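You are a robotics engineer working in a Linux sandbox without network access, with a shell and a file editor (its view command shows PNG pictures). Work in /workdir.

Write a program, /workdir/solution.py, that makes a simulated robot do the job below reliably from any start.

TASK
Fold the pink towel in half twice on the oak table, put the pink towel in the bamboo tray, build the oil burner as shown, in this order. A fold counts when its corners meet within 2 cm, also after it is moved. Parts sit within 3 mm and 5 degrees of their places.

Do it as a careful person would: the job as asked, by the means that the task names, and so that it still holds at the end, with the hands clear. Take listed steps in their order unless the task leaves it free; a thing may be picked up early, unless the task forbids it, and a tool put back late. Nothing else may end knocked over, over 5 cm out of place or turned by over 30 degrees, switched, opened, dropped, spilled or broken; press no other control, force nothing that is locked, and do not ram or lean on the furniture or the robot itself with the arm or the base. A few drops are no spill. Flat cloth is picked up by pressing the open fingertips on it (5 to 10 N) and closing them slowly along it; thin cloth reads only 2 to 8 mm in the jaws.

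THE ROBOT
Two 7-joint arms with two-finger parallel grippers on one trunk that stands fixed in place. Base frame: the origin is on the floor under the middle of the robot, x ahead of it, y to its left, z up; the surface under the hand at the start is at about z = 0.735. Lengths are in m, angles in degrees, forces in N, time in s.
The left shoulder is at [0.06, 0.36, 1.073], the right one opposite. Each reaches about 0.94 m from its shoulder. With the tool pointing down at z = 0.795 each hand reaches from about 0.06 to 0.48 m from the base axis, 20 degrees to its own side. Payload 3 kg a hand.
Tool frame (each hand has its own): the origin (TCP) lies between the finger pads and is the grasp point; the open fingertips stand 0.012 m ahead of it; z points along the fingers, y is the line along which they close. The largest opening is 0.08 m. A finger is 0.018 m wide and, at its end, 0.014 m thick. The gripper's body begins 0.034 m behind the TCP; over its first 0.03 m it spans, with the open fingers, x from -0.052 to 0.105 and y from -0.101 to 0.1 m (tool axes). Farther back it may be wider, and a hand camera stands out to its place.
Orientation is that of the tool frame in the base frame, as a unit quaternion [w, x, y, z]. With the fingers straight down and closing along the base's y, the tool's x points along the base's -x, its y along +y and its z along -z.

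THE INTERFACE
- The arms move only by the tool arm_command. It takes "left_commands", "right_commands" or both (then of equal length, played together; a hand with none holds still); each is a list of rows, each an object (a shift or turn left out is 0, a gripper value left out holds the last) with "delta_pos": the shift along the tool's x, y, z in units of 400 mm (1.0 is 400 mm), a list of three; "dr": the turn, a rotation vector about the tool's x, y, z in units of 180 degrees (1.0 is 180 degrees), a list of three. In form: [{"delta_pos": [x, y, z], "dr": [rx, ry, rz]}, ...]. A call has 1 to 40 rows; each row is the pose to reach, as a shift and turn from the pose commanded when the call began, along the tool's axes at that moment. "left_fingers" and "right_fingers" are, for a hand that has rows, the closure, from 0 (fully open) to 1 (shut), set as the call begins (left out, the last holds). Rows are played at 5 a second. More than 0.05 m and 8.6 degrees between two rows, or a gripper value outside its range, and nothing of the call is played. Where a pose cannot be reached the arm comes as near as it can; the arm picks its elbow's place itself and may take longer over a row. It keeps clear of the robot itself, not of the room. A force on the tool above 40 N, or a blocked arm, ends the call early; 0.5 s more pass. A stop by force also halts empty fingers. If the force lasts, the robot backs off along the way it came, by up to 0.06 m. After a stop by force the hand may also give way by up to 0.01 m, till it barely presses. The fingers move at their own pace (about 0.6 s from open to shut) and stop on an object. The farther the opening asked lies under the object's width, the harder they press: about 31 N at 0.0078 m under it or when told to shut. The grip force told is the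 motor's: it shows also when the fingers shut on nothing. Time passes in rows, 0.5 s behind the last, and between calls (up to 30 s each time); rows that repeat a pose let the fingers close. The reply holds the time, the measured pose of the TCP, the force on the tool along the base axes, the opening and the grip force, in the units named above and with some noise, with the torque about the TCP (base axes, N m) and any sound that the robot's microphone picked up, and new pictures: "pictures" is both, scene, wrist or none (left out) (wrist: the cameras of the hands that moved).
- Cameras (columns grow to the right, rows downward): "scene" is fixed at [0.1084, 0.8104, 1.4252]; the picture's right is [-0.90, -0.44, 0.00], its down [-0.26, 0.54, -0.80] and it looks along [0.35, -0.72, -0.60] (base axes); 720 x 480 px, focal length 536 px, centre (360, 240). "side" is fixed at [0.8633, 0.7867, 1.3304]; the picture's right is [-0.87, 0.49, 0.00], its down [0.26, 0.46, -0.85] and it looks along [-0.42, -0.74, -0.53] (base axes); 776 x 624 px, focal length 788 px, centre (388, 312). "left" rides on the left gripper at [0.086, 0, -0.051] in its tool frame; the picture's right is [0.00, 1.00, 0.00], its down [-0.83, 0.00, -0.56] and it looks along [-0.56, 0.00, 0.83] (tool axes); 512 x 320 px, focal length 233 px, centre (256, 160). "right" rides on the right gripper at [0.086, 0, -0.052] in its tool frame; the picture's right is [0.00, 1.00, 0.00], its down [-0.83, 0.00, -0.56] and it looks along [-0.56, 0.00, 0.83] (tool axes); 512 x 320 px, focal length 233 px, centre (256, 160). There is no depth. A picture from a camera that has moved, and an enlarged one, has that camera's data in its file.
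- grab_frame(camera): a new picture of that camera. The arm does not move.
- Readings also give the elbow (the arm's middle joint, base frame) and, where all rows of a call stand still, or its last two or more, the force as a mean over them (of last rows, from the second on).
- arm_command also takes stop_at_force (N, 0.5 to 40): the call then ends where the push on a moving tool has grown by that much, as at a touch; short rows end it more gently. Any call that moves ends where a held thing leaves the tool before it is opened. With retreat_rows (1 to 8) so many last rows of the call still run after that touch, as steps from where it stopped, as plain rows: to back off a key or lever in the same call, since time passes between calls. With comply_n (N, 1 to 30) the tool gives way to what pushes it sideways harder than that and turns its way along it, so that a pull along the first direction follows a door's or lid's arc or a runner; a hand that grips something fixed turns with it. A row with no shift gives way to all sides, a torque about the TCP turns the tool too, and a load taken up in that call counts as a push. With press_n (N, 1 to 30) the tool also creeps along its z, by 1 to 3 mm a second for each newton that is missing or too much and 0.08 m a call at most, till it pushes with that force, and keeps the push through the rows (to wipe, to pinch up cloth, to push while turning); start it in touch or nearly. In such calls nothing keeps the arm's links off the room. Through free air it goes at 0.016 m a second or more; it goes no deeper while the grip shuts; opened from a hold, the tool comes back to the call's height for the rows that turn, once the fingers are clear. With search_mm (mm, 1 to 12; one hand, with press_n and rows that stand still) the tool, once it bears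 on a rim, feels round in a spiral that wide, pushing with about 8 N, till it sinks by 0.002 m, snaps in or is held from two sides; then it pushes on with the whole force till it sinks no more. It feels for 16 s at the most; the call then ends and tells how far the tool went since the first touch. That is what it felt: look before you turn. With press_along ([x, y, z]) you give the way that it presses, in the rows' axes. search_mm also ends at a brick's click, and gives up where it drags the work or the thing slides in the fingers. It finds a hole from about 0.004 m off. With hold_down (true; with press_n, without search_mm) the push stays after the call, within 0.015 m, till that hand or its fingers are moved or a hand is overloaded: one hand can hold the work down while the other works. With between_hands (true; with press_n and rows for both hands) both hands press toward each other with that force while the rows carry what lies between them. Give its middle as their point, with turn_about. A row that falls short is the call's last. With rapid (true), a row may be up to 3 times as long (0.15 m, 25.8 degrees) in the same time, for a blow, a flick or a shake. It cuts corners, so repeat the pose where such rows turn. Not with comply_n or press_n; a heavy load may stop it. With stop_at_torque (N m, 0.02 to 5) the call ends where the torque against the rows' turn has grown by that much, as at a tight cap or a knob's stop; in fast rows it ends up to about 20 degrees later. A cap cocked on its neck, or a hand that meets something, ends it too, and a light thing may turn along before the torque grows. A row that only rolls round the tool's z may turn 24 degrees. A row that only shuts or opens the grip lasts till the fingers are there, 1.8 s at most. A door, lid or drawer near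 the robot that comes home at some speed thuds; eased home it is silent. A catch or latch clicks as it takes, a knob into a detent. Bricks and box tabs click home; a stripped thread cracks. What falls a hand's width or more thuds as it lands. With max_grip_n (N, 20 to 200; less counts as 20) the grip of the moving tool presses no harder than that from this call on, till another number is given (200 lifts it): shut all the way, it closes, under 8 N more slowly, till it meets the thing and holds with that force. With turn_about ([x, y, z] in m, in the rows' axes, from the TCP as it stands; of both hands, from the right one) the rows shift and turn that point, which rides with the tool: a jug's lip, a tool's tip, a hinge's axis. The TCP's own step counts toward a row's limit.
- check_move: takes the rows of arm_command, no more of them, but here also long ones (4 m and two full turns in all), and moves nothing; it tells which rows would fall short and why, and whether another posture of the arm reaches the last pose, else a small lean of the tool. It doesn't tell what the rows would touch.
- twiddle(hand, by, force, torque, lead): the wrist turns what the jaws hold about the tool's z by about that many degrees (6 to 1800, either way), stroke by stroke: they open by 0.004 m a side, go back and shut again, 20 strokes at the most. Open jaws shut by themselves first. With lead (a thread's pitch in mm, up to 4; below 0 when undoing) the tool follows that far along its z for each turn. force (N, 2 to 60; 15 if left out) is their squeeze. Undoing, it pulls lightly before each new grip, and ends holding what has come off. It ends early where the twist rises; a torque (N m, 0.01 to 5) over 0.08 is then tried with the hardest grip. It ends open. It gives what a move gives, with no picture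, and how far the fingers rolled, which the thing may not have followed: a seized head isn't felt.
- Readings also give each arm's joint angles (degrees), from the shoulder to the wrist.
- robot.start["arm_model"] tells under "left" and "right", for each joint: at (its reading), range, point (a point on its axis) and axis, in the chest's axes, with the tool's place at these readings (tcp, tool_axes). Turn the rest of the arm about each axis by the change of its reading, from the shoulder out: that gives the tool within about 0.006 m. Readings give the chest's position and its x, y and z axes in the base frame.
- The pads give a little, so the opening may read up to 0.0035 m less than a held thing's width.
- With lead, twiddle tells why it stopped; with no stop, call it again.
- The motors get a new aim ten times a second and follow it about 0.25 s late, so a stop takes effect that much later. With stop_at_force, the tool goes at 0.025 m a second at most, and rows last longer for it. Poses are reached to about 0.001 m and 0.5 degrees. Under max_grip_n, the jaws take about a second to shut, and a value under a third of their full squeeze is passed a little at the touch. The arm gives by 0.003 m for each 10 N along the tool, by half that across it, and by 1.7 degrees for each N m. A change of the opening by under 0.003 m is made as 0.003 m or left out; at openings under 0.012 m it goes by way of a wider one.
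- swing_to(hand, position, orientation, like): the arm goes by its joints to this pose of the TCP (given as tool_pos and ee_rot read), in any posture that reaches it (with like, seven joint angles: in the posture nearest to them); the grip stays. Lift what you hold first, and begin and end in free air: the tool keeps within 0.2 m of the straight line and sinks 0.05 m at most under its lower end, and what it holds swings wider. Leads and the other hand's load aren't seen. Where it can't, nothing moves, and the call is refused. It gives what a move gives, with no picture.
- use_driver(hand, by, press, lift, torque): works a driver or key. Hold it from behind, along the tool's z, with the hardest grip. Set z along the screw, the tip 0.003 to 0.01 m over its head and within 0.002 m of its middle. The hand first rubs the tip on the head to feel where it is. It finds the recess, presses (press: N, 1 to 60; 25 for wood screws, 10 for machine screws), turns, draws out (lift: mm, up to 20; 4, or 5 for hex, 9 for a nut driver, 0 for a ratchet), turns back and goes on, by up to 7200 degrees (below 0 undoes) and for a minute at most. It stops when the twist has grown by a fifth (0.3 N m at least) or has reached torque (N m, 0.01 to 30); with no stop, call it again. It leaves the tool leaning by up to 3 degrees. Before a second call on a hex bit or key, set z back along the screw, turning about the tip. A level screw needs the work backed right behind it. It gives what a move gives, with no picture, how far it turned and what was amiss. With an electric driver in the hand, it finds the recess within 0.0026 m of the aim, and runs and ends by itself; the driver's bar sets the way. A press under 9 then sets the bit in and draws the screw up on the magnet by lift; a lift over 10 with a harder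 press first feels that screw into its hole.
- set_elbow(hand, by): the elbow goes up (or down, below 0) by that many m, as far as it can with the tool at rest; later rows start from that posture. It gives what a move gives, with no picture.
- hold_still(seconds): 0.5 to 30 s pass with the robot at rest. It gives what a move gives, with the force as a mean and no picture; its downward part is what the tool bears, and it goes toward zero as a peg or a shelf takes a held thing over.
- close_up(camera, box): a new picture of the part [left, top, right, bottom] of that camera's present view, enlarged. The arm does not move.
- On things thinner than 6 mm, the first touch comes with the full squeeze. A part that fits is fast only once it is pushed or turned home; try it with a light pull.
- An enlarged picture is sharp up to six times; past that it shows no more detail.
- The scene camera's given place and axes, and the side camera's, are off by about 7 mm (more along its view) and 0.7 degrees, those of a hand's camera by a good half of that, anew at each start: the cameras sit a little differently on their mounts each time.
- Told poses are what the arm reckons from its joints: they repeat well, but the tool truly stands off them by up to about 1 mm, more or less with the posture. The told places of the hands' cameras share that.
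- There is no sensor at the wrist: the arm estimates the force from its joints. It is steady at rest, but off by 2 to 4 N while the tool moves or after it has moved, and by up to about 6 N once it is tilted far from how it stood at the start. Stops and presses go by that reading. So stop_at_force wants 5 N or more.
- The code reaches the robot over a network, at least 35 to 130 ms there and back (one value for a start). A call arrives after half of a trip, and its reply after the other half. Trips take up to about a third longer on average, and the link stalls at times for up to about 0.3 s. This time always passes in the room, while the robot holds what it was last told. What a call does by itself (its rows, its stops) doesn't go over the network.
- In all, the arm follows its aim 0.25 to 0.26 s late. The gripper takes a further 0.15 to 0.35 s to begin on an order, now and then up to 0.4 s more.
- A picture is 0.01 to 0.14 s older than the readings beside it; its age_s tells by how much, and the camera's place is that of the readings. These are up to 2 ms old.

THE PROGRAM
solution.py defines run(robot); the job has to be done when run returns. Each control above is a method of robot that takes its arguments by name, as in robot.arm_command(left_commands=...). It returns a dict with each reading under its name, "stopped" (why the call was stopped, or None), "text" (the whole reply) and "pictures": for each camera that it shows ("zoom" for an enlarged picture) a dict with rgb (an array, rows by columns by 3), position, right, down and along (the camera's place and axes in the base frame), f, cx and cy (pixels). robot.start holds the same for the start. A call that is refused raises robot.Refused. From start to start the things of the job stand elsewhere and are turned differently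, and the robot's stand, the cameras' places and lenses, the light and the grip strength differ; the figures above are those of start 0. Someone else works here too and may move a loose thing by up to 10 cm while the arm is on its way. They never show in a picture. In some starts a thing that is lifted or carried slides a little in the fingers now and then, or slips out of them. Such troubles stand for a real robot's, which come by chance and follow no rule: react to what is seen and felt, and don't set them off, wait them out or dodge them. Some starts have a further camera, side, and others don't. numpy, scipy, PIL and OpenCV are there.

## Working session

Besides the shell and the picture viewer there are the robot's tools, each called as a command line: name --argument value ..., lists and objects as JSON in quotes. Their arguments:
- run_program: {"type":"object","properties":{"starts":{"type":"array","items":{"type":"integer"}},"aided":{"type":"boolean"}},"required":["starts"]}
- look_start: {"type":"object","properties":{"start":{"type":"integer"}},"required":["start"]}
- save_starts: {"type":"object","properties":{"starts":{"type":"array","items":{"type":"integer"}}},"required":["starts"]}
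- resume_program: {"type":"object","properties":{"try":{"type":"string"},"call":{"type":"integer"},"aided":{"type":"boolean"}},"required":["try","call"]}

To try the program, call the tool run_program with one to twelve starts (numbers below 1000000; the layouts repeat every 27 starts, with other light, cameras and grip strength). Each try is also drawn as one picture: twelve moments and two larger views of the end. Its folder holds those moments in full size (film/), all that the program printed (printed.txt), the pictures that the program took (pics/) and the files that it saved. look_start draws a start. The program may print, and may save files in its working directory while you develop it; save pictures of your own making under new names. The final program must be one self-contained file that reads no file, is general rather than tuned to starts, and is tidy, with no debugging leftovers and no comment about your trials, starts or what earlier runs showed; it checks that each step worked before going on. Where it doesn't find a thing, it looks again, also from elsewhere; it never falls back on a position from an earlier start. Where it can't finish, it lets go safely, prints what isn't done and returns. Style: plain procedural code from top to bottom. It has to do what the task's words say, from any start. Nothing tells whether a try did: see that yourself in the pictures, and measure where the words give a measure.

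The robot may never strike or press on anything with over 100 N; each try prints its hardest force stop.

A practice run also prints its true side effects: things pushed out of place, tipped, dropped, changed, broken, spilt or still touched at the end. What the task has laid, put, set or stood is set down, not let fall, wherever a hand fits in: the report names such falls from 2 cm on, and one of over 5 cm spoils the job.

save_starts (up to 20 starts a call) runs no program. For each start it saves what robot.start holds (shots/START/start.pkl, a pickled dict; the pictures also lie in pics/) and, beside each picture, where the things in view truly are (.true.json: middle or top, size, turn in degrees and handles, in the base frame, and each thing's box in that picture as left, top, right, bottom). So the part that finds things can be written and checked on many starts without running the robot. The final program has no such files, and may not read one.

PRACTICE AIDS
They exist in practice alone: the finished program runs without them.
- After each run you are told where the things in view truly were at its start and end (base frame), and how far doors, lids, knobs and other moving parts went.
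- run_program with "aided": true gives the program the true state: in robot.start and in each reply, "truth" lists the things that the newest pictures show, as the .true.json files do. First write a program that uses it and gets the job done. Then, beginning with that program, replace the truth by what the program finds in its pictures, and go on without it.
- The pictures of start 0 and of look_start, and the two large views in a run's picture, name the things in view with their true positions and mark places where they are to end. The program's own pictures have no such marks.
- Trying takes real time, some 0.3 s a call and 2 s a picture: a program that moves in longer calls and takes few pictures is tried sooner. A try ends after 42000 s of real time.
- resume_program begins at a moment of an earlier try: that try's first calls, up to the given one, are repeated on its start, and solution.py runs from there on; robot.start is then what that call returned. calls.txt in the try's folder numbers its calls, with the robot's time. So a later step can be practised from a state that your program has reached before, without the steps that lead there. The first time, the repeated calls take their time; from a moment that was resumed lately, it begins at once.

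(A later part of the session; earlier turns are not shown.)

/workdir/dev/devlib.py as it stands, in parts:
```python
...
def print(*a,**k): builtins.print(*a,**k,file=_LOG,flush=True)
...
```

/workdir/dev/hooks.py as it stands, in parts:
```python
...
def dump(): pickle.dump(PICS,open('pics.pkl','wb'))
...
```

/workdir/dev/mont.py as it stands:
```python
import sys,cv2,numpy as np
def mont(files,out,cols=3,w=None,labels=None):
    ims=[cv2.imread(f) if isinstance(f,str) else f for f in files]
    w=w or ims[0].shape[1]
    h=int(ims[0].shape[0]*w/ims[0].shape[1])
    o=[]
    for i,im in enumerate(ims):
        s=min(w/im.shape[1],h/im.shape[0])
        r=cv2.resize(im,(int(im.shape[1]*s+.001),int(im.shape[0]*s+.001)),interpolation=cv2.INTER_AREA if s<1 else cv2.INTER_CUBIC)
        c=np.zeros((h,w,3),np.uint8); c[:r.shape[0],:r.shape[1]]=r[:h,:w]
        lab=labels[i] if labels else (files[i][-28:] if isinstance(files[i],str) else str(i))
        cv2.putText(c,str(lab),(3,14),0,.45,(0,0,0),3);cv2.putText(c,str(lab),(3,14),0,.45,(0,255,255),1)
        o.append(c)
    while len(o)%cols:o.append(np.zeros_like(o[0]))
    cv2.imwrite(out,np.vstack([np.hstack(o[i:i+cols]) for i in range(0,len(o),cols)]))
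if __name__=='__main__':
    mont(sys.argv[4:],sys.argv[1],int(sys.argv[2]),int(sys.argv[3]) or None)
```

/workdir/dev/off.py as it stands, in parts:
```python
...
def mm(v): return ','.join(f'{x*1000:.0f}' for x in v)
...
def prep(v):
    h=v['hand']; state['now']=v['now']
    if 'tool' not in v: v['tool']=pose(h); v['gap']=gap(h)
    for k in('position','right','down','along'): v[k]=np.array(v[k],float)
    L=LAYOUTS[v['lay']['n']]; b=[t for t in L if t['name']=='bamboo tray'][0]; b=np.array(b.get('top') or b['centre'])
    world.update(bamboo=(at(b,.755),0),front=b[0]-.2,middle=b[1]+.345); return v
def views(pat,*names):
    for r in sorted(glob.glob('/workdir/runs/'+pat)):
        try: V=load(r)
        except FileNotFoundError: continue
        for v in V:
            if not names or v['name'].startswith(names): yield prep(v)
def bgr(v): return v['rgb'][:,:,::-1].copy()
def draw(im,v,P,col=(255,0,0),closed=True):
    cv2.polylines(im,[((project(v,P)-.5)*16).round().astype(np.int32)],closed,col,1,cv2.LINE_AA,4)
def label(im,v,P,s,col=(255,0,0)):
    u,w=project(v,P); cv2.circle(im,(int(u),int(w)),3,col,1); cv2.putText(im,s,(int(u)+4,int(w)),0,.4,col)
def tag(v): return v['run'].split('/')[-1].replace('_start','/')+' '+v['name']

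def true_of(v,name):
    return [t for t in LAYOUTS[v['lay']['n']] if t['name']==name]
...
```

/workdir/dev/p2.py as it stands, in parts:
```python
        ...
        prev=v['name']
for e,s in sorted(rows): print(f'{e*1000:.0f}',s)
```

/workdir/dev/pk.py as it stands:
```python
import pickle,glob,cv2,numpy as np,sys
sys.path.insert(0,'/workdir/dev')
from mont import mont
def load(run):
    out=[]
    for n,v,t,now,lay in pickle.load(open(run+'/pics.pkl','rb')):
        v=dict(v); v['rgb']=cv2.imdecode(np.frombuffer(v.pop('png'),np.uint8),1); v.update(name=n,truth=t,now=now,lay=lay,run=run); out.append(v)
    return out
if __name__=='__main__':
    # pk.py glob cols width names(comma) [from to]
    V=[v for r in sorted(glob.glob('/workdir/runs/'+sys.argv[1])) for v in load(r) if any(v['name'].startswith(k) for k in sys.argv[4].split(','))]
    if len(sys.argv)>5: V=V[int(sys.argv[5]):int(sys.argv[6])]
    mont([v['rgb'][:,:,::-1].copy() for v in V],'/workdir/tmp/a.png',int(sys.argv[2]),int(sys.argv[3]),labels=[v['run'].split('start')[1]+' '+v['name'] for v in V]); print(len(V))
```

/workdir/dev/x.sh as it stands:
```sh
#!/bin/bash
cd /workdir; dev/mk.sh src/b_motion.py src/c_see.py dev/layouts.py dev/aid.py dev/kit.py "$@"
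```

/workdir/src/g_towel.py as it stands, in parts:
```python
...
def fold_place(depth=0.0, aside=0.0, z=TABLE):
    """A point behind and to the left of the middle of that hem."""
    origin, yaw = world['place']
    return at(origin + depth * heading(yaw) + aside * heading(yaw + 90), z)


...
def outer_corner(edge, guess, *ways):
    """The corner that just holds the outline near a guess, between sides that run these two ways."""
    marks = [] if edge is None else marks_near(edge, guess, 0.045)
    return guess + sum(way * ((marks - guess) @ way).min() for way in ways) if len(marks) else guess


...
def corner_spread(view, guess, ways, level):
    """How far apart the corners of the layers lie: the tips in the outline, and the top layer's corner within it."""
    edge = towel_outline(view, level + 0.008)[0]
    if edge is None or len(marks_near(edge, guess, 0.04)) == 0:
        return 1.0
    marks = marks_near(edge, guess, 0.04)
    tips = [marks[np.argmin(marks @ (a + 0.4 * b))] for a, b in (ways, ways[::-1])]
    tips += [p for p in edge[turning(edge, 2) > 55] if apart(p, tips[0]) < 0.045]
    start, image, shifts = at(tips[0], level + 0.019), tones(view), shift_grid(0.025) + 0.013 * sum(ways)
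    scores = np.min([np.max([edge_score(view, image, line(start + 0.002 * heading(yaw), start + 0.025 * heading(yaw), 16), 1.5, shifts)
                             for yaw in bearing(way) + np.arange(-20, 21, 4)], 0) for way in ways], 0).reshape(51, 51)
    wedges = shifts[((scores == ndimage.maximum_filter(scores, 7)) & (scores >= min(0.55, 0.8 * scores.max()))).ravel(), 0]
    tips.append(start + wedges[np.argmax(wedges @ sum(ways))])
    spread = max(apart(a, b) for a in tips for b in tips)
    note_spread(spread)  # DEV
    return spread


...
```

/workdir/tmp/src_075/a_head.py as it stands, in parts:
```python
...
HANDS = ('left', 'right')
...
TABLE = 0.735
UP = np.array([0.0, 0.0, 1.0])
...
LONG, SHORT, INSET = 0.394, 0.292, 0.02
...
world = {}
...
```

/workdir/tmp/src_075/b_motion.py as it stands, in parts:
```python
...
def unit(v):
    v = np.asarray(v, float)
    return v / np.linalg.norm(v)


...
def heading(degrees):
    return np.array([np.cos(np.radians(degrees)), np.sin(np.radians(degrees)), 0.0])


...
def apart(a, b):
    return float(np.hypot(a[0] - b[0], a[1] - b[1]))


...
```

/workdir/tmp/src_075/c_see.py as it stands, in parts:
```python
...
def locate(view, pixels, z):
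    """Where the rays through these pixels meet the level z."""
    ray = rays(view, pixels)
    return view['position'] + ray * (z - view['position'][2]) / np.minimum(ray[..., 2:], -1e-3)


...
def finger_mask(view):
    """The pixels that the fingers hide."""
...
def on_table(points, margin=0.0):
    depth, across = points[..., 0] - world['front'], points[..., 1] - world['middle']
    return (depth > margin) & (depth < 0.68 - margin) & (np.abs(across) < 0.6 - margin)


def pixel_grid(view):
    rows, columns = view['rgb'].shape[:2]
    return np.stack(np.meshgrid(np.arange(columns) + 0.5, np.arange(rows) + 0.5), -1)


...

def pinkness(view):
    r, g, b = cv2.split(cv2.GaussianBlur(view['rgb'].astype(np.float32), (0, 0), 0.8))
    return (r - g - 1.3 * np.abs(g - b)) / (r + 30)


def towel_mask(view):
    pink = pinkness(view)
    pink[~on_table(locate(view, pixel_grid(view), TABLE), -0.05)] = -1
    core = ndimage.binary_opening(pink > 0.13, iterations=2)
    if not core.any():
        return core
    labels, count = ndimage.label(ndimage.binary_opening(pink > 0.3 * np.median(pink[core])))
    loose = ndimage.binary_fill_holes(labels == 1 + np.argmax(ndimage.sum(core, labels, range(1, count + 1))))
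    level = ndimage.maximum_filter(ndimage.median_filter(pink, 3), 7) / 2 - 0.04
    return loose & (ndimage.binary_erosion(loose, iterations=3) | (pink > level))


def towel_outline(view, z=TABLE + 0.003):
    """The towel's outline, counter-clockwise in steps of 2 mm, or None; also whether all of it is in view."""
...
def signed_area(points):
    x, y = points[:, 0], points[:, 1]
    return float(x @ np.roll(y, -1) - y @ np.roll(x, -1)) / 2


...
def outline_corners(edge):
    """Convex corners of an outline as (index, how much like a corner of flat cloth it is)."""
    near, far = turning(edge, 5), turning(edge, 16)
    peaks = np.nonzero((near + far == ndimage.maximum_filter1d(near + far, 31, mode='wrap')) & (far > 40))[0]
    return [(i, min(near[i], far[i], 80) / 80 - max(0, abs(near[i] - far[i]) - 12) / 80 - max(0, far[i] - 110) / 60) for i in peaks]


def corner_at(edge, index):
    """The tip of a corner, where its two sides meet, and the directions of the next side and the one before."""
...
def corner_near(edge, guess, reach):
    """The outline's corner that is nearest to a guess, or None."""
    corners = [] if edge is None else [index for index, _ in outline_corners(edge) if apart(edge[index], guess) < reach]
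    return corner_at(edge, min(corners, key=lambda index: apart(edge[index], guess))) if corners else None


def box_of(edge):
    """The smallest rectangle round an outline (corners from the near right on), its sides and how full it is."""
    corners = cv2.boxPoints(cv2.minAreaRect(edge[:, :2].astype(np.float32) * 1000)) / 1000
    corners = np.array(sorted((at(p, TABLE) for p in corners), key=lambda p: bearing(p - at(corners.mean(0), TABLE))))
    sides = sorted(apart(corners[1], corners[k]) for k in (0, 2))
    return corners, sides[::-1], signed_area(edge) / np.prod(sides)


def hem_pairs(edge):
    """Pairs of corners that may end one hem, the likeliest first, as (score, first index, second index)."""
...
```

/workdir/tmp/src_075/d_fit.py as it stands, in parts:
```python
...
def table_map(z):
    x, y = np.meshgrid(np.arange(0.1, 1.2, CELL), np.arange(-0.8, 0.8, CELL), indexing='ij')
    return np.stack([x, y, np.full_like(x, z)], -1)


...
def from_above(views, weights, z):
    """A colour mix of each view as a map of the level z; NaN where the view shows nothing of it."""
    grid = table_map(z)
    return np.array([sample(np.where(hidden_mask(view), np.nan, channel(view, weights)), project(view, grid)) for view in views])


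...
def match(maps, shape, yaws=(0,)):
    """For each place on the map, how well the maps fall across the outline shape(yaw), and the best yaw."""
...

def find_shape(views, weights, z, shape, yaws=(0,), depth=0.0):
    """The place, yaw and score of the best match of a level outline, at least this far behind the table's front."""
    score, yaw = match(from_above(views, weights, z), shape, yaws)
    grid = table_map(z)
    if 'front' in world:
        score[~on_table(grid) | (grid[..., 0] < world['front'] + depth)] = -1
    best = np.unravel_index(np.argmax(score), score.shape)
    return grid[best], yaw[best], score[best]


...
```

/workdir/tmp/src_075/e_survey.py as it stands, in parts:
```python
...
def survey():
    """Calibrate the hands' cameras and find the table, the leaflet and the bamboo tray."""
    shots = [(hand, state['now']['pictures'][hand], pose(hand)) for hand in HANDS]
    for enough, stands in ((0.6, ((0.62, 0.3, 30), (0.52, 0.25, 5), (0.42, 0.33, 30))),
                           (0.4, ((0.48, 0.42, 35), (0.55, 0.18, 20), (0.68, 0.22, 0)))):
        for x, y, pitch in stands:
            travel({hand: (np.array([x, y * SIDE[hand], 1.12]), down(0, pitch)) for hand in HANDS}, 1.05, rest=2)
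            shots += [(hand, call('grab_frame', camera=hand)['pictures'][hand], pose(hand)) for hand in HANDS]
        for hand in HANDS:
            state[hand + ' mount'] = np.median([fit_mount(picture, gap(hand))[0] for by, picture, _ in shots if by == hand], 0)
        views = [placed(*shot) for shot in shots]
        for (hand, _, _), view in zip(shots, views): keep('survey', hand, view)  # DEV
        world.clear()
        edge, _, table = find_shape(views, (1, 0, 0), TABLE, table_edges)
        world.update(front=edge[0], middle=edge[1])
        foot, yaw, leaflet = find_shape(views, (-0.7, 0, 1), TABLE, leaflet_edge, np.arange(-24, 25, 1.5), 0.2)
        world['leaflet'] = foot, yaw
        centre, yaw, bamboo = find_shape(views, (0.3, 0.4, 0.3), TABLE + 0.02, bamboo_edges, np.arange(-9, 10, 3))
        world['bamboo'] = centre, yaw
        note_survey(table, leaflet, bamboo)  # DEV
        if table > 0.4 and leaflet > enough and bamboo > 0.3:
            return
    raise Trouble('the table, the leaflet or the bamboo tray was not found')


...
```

View /workdir/tmp/a.png

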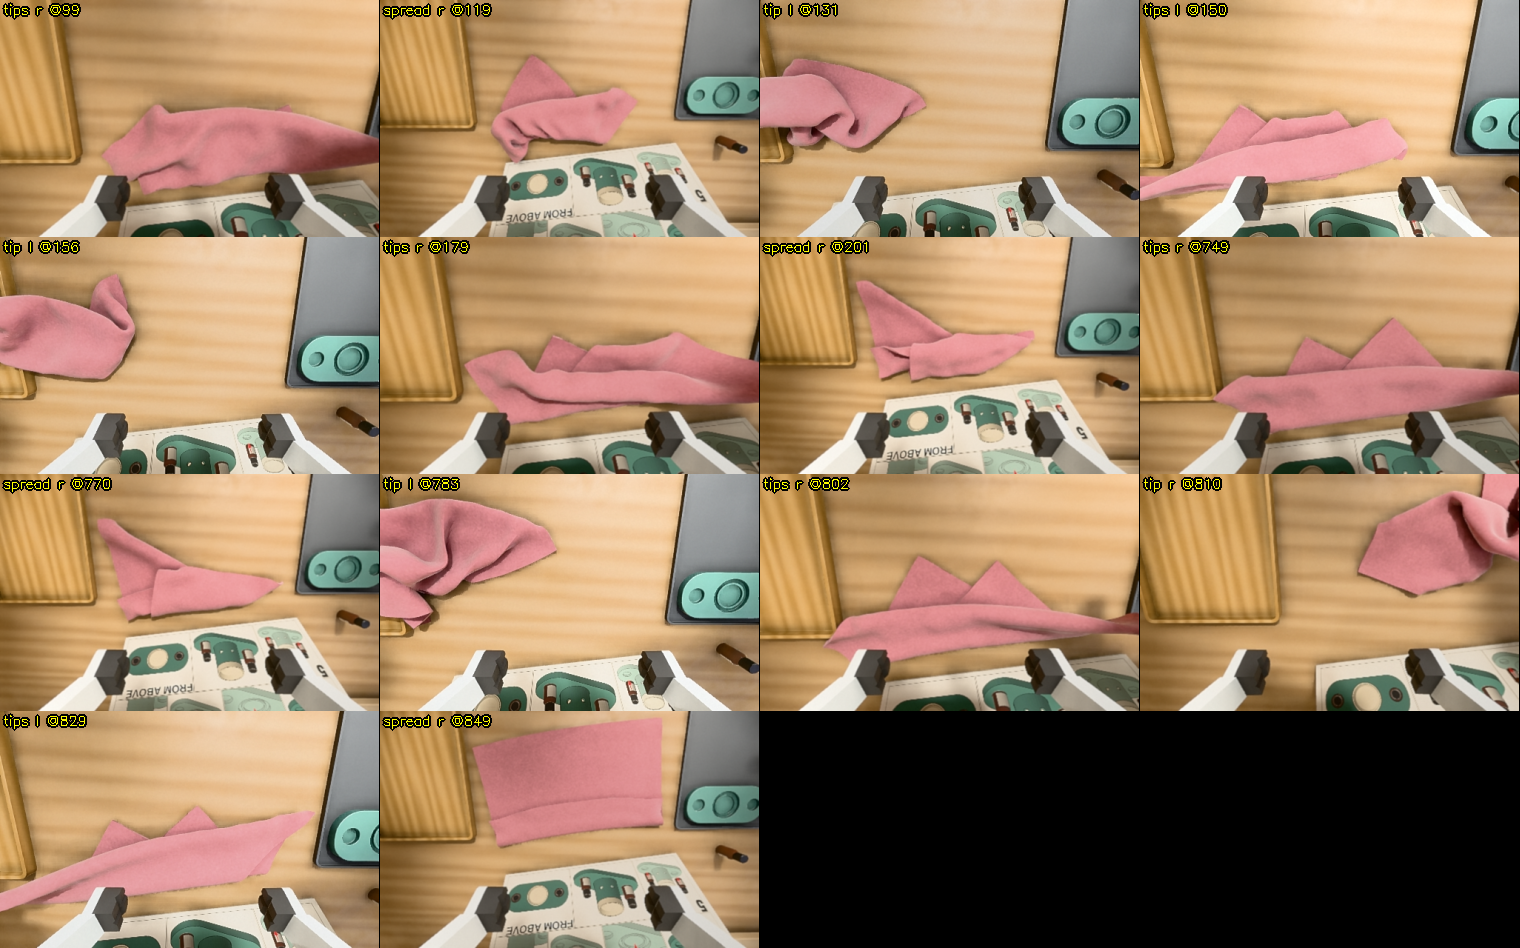

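```bash
cd /workdir && cat > dev/p9.py <<'E'
exec(open('/workdir/dev/off.py').read())
import pickle
seen=set(); out=[]; keepv={}
for r in sorted(glob.glob('/workdir/runs/0[67]*'),reverse=True):
    n=int(r.split('start')[1])
    if n in seen: continue
    try: A=load(r)
    except Exception: continue
    V=[prep(v) for v in A if v['name']=='survey'][:8]
    if len(V)<8: continue
    seen.add(n); world.pop('leaflet',None)
    keepv[n]=[v for name,k in(('spread',3),('strip',1),('packet',2),('half',2),('corner',2),('hover',2)) for v in [u for u in A if u['name']==name][-k:]]
    t=true_of(V[0],'oil burner leaflet')
    if not t: continue
    t=t[0]; foot=t['centre']-.0965*heading(t['yaw']+90)
    sc,yaw=match(from_above(V,(-0.7,0,1),TABLE),leaflet_edge,np.arange(-24,25,1.5)); g=table_map(TABLE)
    d,a=g[...,0]-world['front'],g[...,1]-world['middle']; near=(np.abs((g-foot)@heading(t['yaw']+90))<.03)&(np.abs(g[...,1]-foot[1])<.25)
    ok1=on_table(g)&(d>.2); ok2=(d>.2)&(d<.58)&(abs(a)<.4)
    b=np.unravel_index(np.argmax(np.where(ok2&~near,sc,-1)),sc.shape)
    out.append(f"{n}: at {mm([foot[0]-world['front'],foot[1]-world['middle']])} true {sc[near].max():.2f} false {sc[ok1&~near].max():.2f} -> {sc[b]:.2f} {mm((g[b]-foot)[:2])}")
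pickle.dump(keepv,open('tmp/bystart.pkl','wb'))
print('\n'.join(sorted(out,key=lambda s:float(s.split()[4])-float(s.split()[8]))[:12])); print(len(out)); print(' '.join(sorted({s.split()[2] for s in out})))
E
time python3 dev/p9.py
```

```text
52: at 391,-126 true 0.62 false 0.53 -> 0.52 16,136
51: at 410,39 true 0.67 false 0.56 -> 0.56 -21,273
79: at 391,-126 true 0.63 false 0.75 -> 0.51 -46,-248
25: at 391,-126 true 0.63 false 0.59 -> 0.50 -16,-152
95: at 448,59 true 0.95 false 0.75 -> 0.75 -11,-253
53: at 385,-75 true 0.75 false 0.57 -> 0.55 -14,-251
26: at 385,-75 true 0.74 false 0.59 -> 0.53 -14,-257
34: at 437,127 true 0.96 false 0.70 -> 0.70 4,-261
41: at 448,59 true 0.91 false 0.65 -> 0.65 -13,-251
68: at 448,59 true 0.95 false 0.67 -> 0.67 -11,-251
32: at 447,99 true 0.95 false 0.67 -> 0.67 -10,-251
27: at 451,-79 true 0.97 false 0.82 -> 0.68 2,251
33
383,52 384,132 385,-75 391,-126 392,66 393,-114 410,39 412,-59 425,7 426,-91 437,127 443,-15 445,36 445,47 446,18 447,99 448,59 449,35 451,-79 452,5 453,-93 455,-6 457,-30
real	0m51.107s
user	0m48.536s
sys	0m2.463s
```

```bash
cd /workdir && cat > dev/p10.py <<'E'
exec(open('/workdir/dev/off.py').read())
import pickle
K=pickle.load(open('tmp/bystart.pkl','rb')); rows=[]
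ks=((1.3,1.3),(1.3,.9),(1.3,.6),(1.3,.3),(1.3,0))
for n,V in K.items():
    res={k:[] for k in ks}
    for v in V:
        if v['name'] not in('spread','strip','packet','half'): continue
        prep(v); r,g,b=cv2.split(cv2.GaussianBlur(v['rgb'].astype(np.float32),(0,0),.8)); on=on_table(locate(v,pixel_grid(v),TABLE),-.05)
        p=(r-g-np.maximum(1.3*(g-b),.6*(b-g)))/(r+30); core=ndimage.binary_opening((p>.15)&on,iterations=2); lab,c=ndimage.label(core)
        if not c: continue
        m=ndimage.binary_fill_holes(lab==1+np.argmax(ndimage.sum(core,lab,range(1,c+1)))); ins=ndimage.binary_erosion(m,iterations=2); out=on&~ndimage.binary_dilation(m,iterations=6)&ndimage.binary_dilation(m,iterations=60)
        for k in ks:
            p=(r-g-np.maximum(k[0]*(g-b),k[1]*(b-g)))/(r+30); res[k].append((np.median(p[ins]),np.percentile(p[ins],1),np.percentile(p[out],98)))
    rows.append((n,[(np.min(np.array(res[k])[:,0]),np.min([a[1]/a[0] for a in res[k]]),np.max([a[2]/a[0] for a in res[k]])) for k in ks]))
rows.sort(key=lambda r:-max(r[1][0][2],r[1][3][2]))
for n,x in rows[:12]: print(n,' | '.join('%.2f %.2f %.2f'%a for a in x))
A=np.array([r[1] for r in rows]); print('min med',A[:,:,0].min(0).round(2),'min in',A[:,:,1].min(0).round(2),'max out',A[:,:,2].max(0).round(2))
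E
time python3 dev/p10.py
```

```text
63 0.17 0.59 1.36 | 0.17 0.59 1.36 | 0.17 0.58 1.36 | 0.17 0.58 1.36 | 0.17 0.58 1.36
29 0.18 0.56 1.34 | 0.20 0.60 1.28 | 0.22 0.62 1.24 | 0.23 0.64 1.22 | 0.24 0.65 1.20
49 0.17 0.61 1.07 | 0.18 0.61 1.03 | 0.20 0.61 1.01 | 0.21 0.60 1.02 | 0.23 0.60 1.03
95 0.16 0.62 0.89 | 0.17 0.62 0.89 | 0.17 0.62 0.90 | 0.17 0.62 0.90 | 0.18 0.62 0.90
53 0.26 0.53 0.78 | 0.27 0.53 0.78 | 0.27 0.53 0.78 | 0.27 0.53 0.77 | 0.27 0.53 0.77
34 0.17 0.51 0.70 | 0.18 0.50 0.68 | 0.19 0.49 0.66 | 0.20 0.48 0.64 | 0.21 0.48 0.63
39 0.27 0.66 0.67 | 0.27 0.65 0.66 | 0.28 0.64 0.65 | 0.28 0.63 0.65 | 0.28 0.63 0.64
36 0.23 0.62 0.61 | 0.24 0.61 0.61 | 0.25 0.61 0.61 | 0.26 0.61 0.60 | 0.26 0.60 0.59
31 0.24 0.62 0.57 | 0.24 0.62 0.58 | 0.24 0.62 0.58 | 0.24 0.62 0.59 | 0.24 0.62 0.59
47 0.27 0.56 0.59 | 0.27 0.56 0.58 | 0.27 0.56 0.58 | 0.27 0.56 0.58 | 0.27 0.56 0.58
68 0.25 0.64 0.57 | 0.25 0.64 0.57 | 0.26 0.64 0.57 | 0.27 0.64 0.57 | 0.27 0.64 0.57
79 0.15 0.45 0.51 | 0.18 0.49 0.52 | 0.20 0.50 0.54 | 0.22 0.51 0.57 | 0.24 0.52 0.60
min med [0.15 0.17 0.17 0.17 0.17] min in [0.45 0.48 0.48 0.48 0.48] max out [1.36 1.36 1.36 1.36 1.36]
real	0m7.425s
user	0m6.466s
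sys	0m1.020s
```

```bash
cd /workdir && cat > dev/p11.py <<'E'
exec(open('/workdir/dev/off.py').read())
import pickle
K=pickle.load(open('tmp/bystart.pkl','rb')); G={}
for n,V in K.items():
    if not V: continue
    S=[prep(v) for v in load(V[0]['run']) if v['name']=='survey'][:8]
    for h in HANDS: G[n,h]=np.median(np.concatenate([v['rgb'][on_table(locate(v,pixel_grid(v),TABLE))&~finger_mask(v)] for v in S if v['hand']==h]),0)
pickle.dump(G,open('tmp/gains.pkl','wb'))
ref=np.median([g/g[1] for g in G.values()],0); print('ref',ref.round(3)); rows=[]
for n,V in K.items():
    V=[prep(v) for v in V if v['name']=='spread']
    if not V: continue
    v=V[-1]; m=towel_mask(v); ins=ndimage.binary_erosion(m,iterations=3); out=ndimage.binary_dilation(m,iterations=25)&~ndimage.binary_dilation(m,iterations=6)
    t=np.median(v['rgb'][ins],0); o=np.median(v['rgb'][out],0); g=G[n,'right']; w=ref/(g/g[1])
    f=lambda c:(c[0]-c[1]-max(1.3*(c[1]-c[2]),.6*(c[2]-c[1])))/(c[0]+30)
    rows.append((f(t),f"{n} table {g.astype(int)} near {o.astype(int)} towel {t.astype(int)} raw {f(t):.2f}/{f(o):.2f} wb {f(t*w):.2f}/{f(o*w):.2f}"))
rows.sort(); print('\n'.join(r[1] for r in rows[:9]+rows[-5:]))
E
time python3 dev/p11.py
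```

```text
ref [1.247 1.    0.764]
63 table [254 228 166] near [254 237 174] towel [255 204 201] raw 0.17/-0.23 wb 0.24/-0.07
34 table [247 197 145] near [255 229 177] towel [255 194 204] raw 0.19/-0.15 wb 0.17/-0.12
95 table [254 218 158] near [255 230 180] towel [255 196 199] raw 0.20/-0.14 wb 0.23/-0.03
79 table [216 175 146] near [218 181 154] towel [222 153 174] raw 0.22/0.01 wb 0.27/-0.05
29 table [196 161 125] near [203 173 134] towel [208 144 158] raw 0.23/-0.09 wb 0.26/-0.08
66 table [227 189 148] near [227 193 156] towel [235 164 175] raw 0.24/-0.05 wb 0.28/-0.04
64 table [241 189 137] near [255 215 161] towel [255 183 187] raw 0.24/-0.11 wb 0.21/-0.09
32 table [220 178 136] near [229 192 155] towel [235 164 172] raw 0.25/-0.04 wb 0.26/-0.03
28 table [241 192 138] near [237 197 151] towel [237 168 167] raw 0.25/-0.07 wb 0.23/-0.03
45 table [218 165 111] near [212 167 116] towel [234 149 147] raw 0.31/-0.09 wb 0.24/-0.06
47 table [219 162 112] near [222 170 119] towel [226 141 139] raw 0.32/-0.06 wb 0.25/-0.07
43 table [211 164 114] near [158 116  55] towel [172 104 102] raw 0.32/-0.20 wb 0.29/-0.19
33 table [233 174 126] near [230 176 131] towel [238 150 151] raw 0.33/-0.02 wb 0.26/-0.04
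51 table [187 147 102] near [206 163 112] towel [214 133 135] raw 0.33/-0.10 wb 0.28/-0.05
real	0m16.683s
user	0m15.429s
sys	0m1.084s
```

```bash
cd /workdir && python3 - <<'E'
f='src/c_see.py'; s=open(f).read()
def rep(a,b):
    global s
    assert s.count(a)==1,(s.count(a),a); s=s.replace(a,b)
rep("1.3 * np.abs(g - b))","np.maximum(1.3 * (g - b), 0.6 * (b - g)))")
rep('''    core = ndimage.binary_opening(pink > 0.13, iterations=2)
''','''    core = ndimage.binary_opening(pink > max(0.09, 0.55 * ndimage.minimum_filter(pink, 11).max()), iterations=2)
''')
rep("pink > 0.3 * np.median(pink[core])))","pink > 0.48 * np.median(pink[core])))")
rep('''    loose = ndimage.binary_fill_holes(labels == 1 + np.argmax(ndimage.sum(core, labels, range(1, count + 1))))
''','''    body = ndimage.binary_fill_holes(labels == 1 + np.argmax(ndimage.sum(core, labels, range(1, count + 1))))
''')
rep("    return loose & (ndimage.binary_erosion(loose, iterations=3) | (pink > level))","    return ndimage.binary_erosion(body, iterations=2) | ndimage.binary_dilation(body, iterations=2) & (pink > level)")
open(f,'w').write(s)
f='src/d_fit.py'; s=open(f).read()
rep('''yaws=(0,), depth=0.0):
    """The place, yaw and score of the best match of a level outline, at least this far behind the table's front."""''','''yaws=(0,), margin=0.0):
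    """The place, yaw and score of the best match of a level outline, with its middle this far from the table's edges."""''')
rep("score[~on_table(grid) | (grid[..., 0] < world['front'] + depth)] = -1","score[~on_table(grid, margin)] = -1")
open(f,'w').write(s)
f='src/e_survey.py'; s=open(f).read()
rep("np.arange(-24, 25, 1.5), 0.2)","np.arange(-24, 25, 1.5), 0.18)")
open(f,'w').write(s)
E
cat > dev/p12.py <<'E'
exec(open('/workdir/dev/off.py').read())
import pickle
new=towel_mask; O=dict(globals()); exec(open('tmp/src_075/c_see.py').read(),O)
K=pickle.load(open('tmp/bystart.pkl','rb')); A=[]
for n,V in K.items():
    for v in V:
        prep(v); a,b=new(v),O['towel_mask'](v); d=ndimage.binary_opening(a^b,iterations=1).sum(); per=max(1,(b^ndimage.binary_erosion(b)).sum())
        A.append((d,(int(a.sum())-int(b.sum()))/per,v))
A.sort(key=lambda a:-a[0]); print(len(A),[a[0] for a in A[:30]],'edge px',np.percentile([a[1] for a in A],[5,50,95]).round(2)); I=[]
for d,_,v in A[:12]:
    prep(v); im=bgr(v)
    for f,c in((O['towel_outline'],(0,0,255)),(towel_outline,(255,0,0))):
        e=f(v)[0]
        if e is not None: draw(im,v,e,c)
    I.append(im)
mont(I,'tmp/a.png',4,380,[tag(a[2]) for a in A[:12]])
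E
python3 dev/p12.py
```

```text
390 [np.int64(9173), np.int64(8306), np.int64(7748), np.int64(3304), np.int64(2970), np.int64(2249), np.int64(2062), np.int64(1835), np.int64(1722), np.int64(1552), np.int64(1257), np.int64(1211), np.int64(1098), np.int64(1021), np.int64(1018), np.int64(981), np.int64(918), np.int64(886), np.int64(661), np.int64(637), np.int64(627), np.int64(605), np.int64(597), np.int64(590), np.int64(582), np.int64(502), np.int64(501), np.int64(469), np.int64(468), np.int64(467)] edge px [-0.97 -0.01  0.11]
```

View /workdir/tmp/a.png

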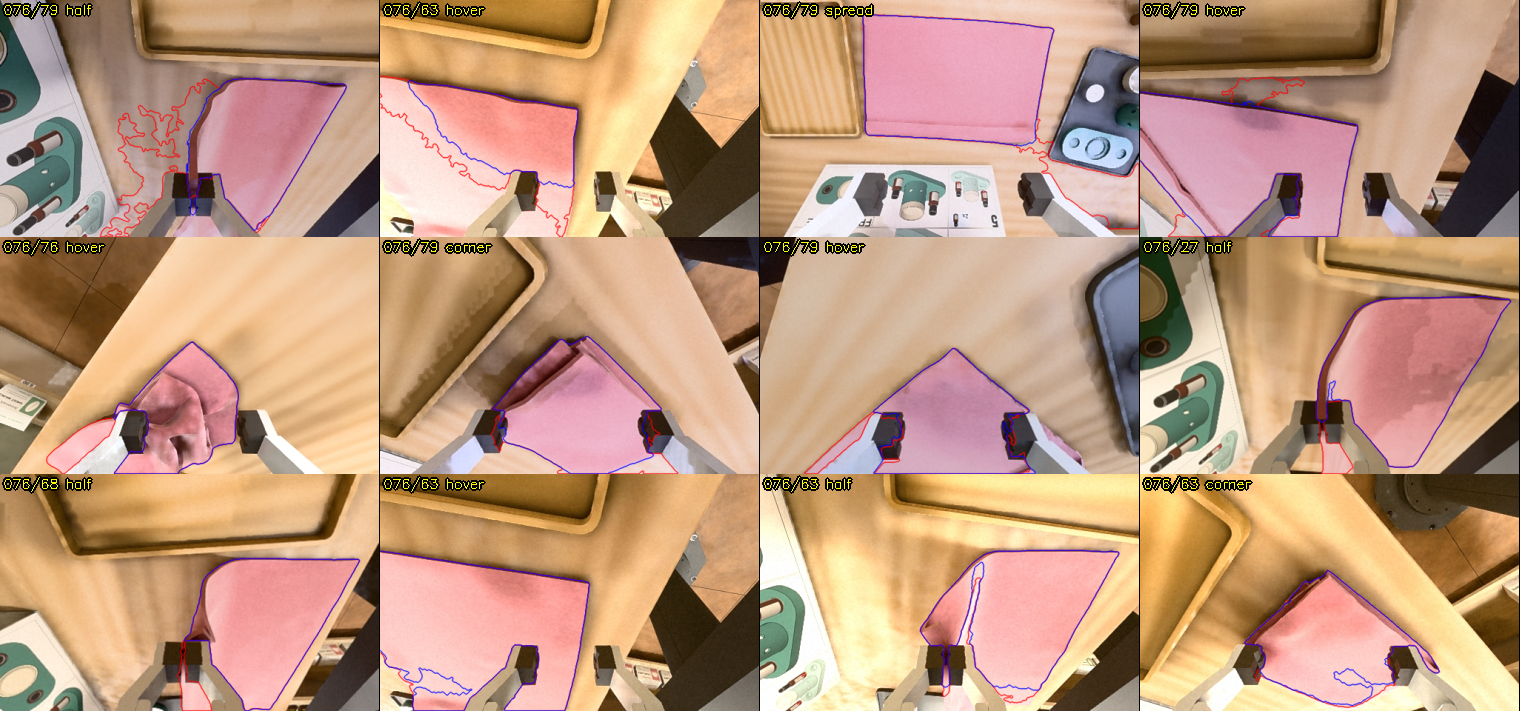

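```bash
cd /workdir && python3 - <<'E'
f='src/c_see.py'; s=open(f).read()
def rep(a,b):
    global s
    assert s.count(a)==1,(s.count(a),a); s=s.replace(a,b)
rep('''def pinkness(view):
''','''def pinkness(view):
    """How pink each pixel is; more is made of it where glare has washed the colour out."""
''')
rep("    return (r - g - np.maximum(1.3 * (g - b), 0.6 * (b - g))) / (r + 30)",'''    glare = np.clip((r - 248) / 6, 0, 1) * np.clip((g - 185) / 35, 0, 1)
    return (1 + glare) * (r - g - np.maximum(1.3 * (g - b), 0.6 * (b - g))) / (r + 30)''')
rep("0.48 * np.median","0.45 * np.median")
open(f,'w').write(s)
E
python3 dev/p12.py | tail -c 40; cat > dev/p13.py <<'E'
# flatness features of near hems of spread towels, against the truth
exec(open('/workdir/dev/off.py').read())
exec(open('/workdir/src/g_towel.py').read())
A=[]
for pat in sys.argv[1:]:
  for v in views(pat,'spread'):
    world.update(v['lay']['world']); edge,whole=towel_outline(v)
    if edge is None or signed_area(edge)<.62*LONG*SHORT or v['position'][2]>1.15: continue
    c=np.array([t for t in v['truth'] if t['name']=='pink towel'][0]['own_corners']); Q=dict(outline_corners(edge))
    pairs=sorted(((s-3*(edge[i,0]+edge[j,0])/2,i,j) for s,i,j in hem_pairs(edge) if apart(edge[i],edge[j])>.345),reverse=True)
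    if not pairs: print('no pair',tag(v),v['lay']['call']); continue
    _,i,j=pairs[0]; (a,ah,as_),(b,bs,bh)=corner_at(edge,i),corner_at(edge,j); ch=unit(a-b)
    for p,h,s,q in((a,ah,as_,Q[i]),(b,bh,bs,Q[j])):
        t=min(c,key=lambda u:apart(u,p)); A.append((apart(t,p)*1000,(t[2]-TABLE)*1000,q,np.degrees(np.arccos(abs(h@ch))),np.degrees(np.arccos(h@s)),apart(a,b)*1000,whole))
A=np.array(A); G=A[A[:,0]<8]; np.set_printoptions(suppress=True,precision=2)
print(len(G),'good percentiles\n',np.percentile(G,[0,3,20,50,97,100],axis=0)); print(A[A[:,0]>=8])
E
python3 dev/p13.py '07[456]*'
```

```text
int64(279)] edge px [-0.5   0.    0.16]
no pair 076/48 spread 76
237 good percentiles
 [[  0.12   3.     0.53   0.02  74.24 344.39   0.  ]
 [  0.56   3.     0.61   0.32  83.99 374.83   0.  ]
 [  1.78   3.     0.75   2.09  87.97 395.57   1.  ]
 [  3.25   3.     0.87   3.87  90.87 400.17   1.  ]
 [  6.87  11.     1.    18.32 100.66 405.71   1.  ]
 [  7.97  19.     1.    34.92 140.11 411.76   1.  ]]
[[ 19.65  36.     0.37  18.76  34.59 393.25   0.  ]
 [ 10.79   3.     1.     4.37  97.02 398.22   0.  ]
 [ 12.78   3.     0.91   6.16  94.54 400.81   0.  ]
 [  8.28   6.     0.49   4.05  92.94 403.79   1.  ]
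 [  9.77   3.     1.     9.06  95.95 401.4    0.  ]
 [ 23.38   3.     0.57  41.53 129.23 401.86   1.  ]
 [ 15.06  17.     0.92  12.99  93.69 405.73   1.  ]
 [ 16.9   18.     0.84   8.18  89.99 401.53   1.  ]
 [  9.4   15.     0.89   5.56  96.8  396.87   1.  ]
 [ 52.23   3.     0.56  15.46 133.14 344.39   1.  ]
 [ 34.93   3.     0.65  21.23 112.09 399.54   1.  ]
 [ 25.63   3.     0.15   8.21  95.81 391.89   1.  ]
 [  9.53  17.     1.     1.58  83.59 401.84   1.  ]
 [ 12.5    7.     0.99   8.61  96.58 402.76   0.  ]
 [ 17.69   5.     0.78  33.92 108.53 411.76   1.  ]
 [  8.55  12.     0.98   2.69  85.03 404.27   1.  ]
 [ 33.19   3.     0.52  17.16  79.39 360.     0.  ]
 [ 10.15  19.     0.86   0.08  87.75 397.52   1.  ]
 [ 19.21   3.     0.79   4.86  86.44 371.57   1.  ]
 [ 26.51   3.     0.69   3.39  75.78 371.57   1.  ]
 [ 37.24   3.     0.49   0.47 135.93 357.83   1.  ]
 [ 13.46   7.     0.33   3.75  90.29 405.08   1.  ]
 [ 24.72   3.     0.79   4.34  87.56 412.22   1.  ]
 [ 26.45   3.     0.57   0.55  86.93 412.22   1.  ]
 [  9.09  22.     0.99   1.88  86.99 400.46   1.  ]]
```

```bash
cd /workdir && cat > dev/p14.py <<'E'
exec(open('/workdir/dev/off.py').read())
exec(open('/workdir/src/g_towel.py').read().replace("towel_outline(view, level + 0.008)","towel_outline(view, TABLE+.005)"))
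def note_spread(x): pass
def rel(p): o,y=world['place']; return np.array([(np.array(p)-o)@heading(y),(np.array(p)-o)@heading(y+90)])
rows=[]
for pat in sys.argv[1:]:
  prev=None; cur=None
  for v in views(pat,'half','strip','top'):
    world.update(v['lay']['world']); t=[x for x in v['truth'] if x['name']=='pink towel']
    if v['name']=='half' and v['hand']=='right':
        prev=corner_near(towel_outline(v)[0],fold_place(.01,-LONG/2),.05); cur=None
    if v['name']=='strip' and prev is not None and t:
        edge,whole=towel_outline(v,TABLE+.006); c=np.array(t[0]['own_corners']); l=np.argsort(c[:,1]); o=sorted(l[:2],key=lambda k:c[k,2]); R=rel(c[o[1]])-rel(c[o[0]])
        k,_,_,left=box_of(edge)[0]; al=unit(left-k); bk=np.cross(al,UP); k=outer_corner(edge,k,bk,al)
        cur=[np.linalg.norm(R),f"{tag(v)[:6]} R {mm(R):8s} area {signed_area(edge)*1e4:.0f} outer-half {mm(rel(k)-rel(prev[0])):8s} BRmoved {mm(rel(c[o[0]])-rel(prev[0])):7s} far {mm([corner_spread(v,k,(bk,al),TABLE-.01)])}"]; rows.append(cur); prev=None
    if v['name']=='top' and cur and t:
        c=np.array(t[0]['own_corners']); cur[1]+=f" top {mm([corner_spread(v,k+.035*al,(bk,al),TABLE-.01)])} true {mm([apart(c[o[0]],c[o[1]])])}"; cur=None
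for e,s in sorted(rows):
    if int(s.split('area')[1][:4])>582: print(f'{e*1000:.0f}',s)
E
python3 dev/p14.py '07[56]*'
```

```text
3 075/30 R 0,-3     area 604 outer-half -0,-7    BRmoved 1,1     far 4 top 3 true 3
3 076/66 R 0,-3     area 618 outer-half -1,-15   BRmoved 5,-1    far 8 top 4 true 3
4 075/31 R 2,-3     area 604 outer-half 2,-5     BRmoved 4,1     far 3 top 51 true 4
4 075/47 R 2,-3     area 601 outer-half 1,-9     BRmoved 2,-1    far 4 top 4 true 3
4 075/39 R 1,-4     area 602 outer-half -0,-13   BRmoved 1,-0    far 3 top 5 true 4
4 076/63 R 1,-4     area 588 outer-half 2,-7     BRmoved 3,1     far 2 top 5 true 4
4 075/30 R 2,-4     area 608 outer-half -3,-18   BRmoved -1,-1   far 4 top 4 true 5
5 076/68 R 4,-3     area 609 outer-half 1,-9     BRmoved 2,0     far 6 top 13 true 4
6 076/79 R 4,-4     area 625 outer-half -4,-12   BRmoved 1,-2    far 6 top 14 true 5
6 075/44 R 6,-1     area 610 outer-half -5,-16   BRmoved -5,-1   far 4 top 16 true 7
6 076/60 R -4,-5    area 602 outer-half -3,-12   BRmoved 4,-1    far 4 top 3 true 5
7 075/36 R 7,-3     area 604 outer-half 1,-4     BRmoved 3,2     far 14 top 12 true 7
8 076/60 R -0,-8    area 610 outer-half -4,-11   BRmoved 0,2     far 4 top 4 true 6
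9 075/45 R 2,-8     area 607 outer-half -5,-15   BRmoved -0,-0   far 5 top 18 true 9
9 076/50 R 4,-8     area 607 outer-half -1,-20   BRmoved -1,1    far 4 top 16 true 9
9 075/53 R -4,-8    area 602 outer-half -14,-26  BRmoved -2,-2   far 19 top 1000 true 6
9 076/76 R 1,-9     area 603 outer-half 1,-16    BRmoved 1,-3    far 3 top 3 true 7
10 076/66 R -8,-6    area 618 outer-half -13,-22  BRmoved 2,2     far 3
11 076/76 R -1,-11   area 609 outer-half -2,-24   BRmoved 2,1     far 5
12 076/95 R 9,-7     area 586 outer-half -5,-13   BRmoved -4,-2   far 19 top 21 true 11
13 075/33 R 5,-11    area 612 outer-half -3,-22   BRmoved 1,1     far 15 top 1000 true 9
13 076/95 R -3,-12   area 589 outer-half -7,-27   BRmoved 13,0    far 33 top 1000 true 13
13 075/39 R 11,-7    area 616 outer-half -2,-25   BRmoved -1,-2   far 37 top 15 true 11
13 075/53 R 9,-10    area 614 outer-half -5,-24   BRmoved -3,1    far 4 top 21 true 12
14 076/68 R 5,-13    area 616 outer-half -1,-22   BRmoved -1,-2   far 4 top 3 true 1
16 076/76 R 1,-16    area 606 outer-half -0,-24   BRmoved 1,1     far 6 top 22 true 17
16 076/48 R -16,0    area 604 outer-half -35,-18  BRmoved -15,-1  far 3 top 1000 true 12
17 076/66 R 9,15     area 620 outer-half -10,-0   BRmoved -5,2    far 16 top 4 true 18
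20 076/60 R -19,-4   area 611 outer-half -7,-23   BRmoved 21,2    far 5
20 076/27 R -20,-4   area 608 outer-half -43,-28  BRmoved -12,-2  far 5 top 1000 true 19
21 076/79 R -21,-3   area 592 outer-half -4,-17   BRmoved 24,-0   far 5
23 076/63 R 20,-12   area 625 outer-half -20,-9   BRmoved -18,3   far 27 top 39 true 23
27 075/39 R 18,-20   area 602 outer-half -15,-25  BRmoved -13,-6  far 29 top 1000 true 17
34 076/34 R -33,-5   area 602 outer-half -21,-25  BRmoved 16,-3   far 4 top 12 true 4
```

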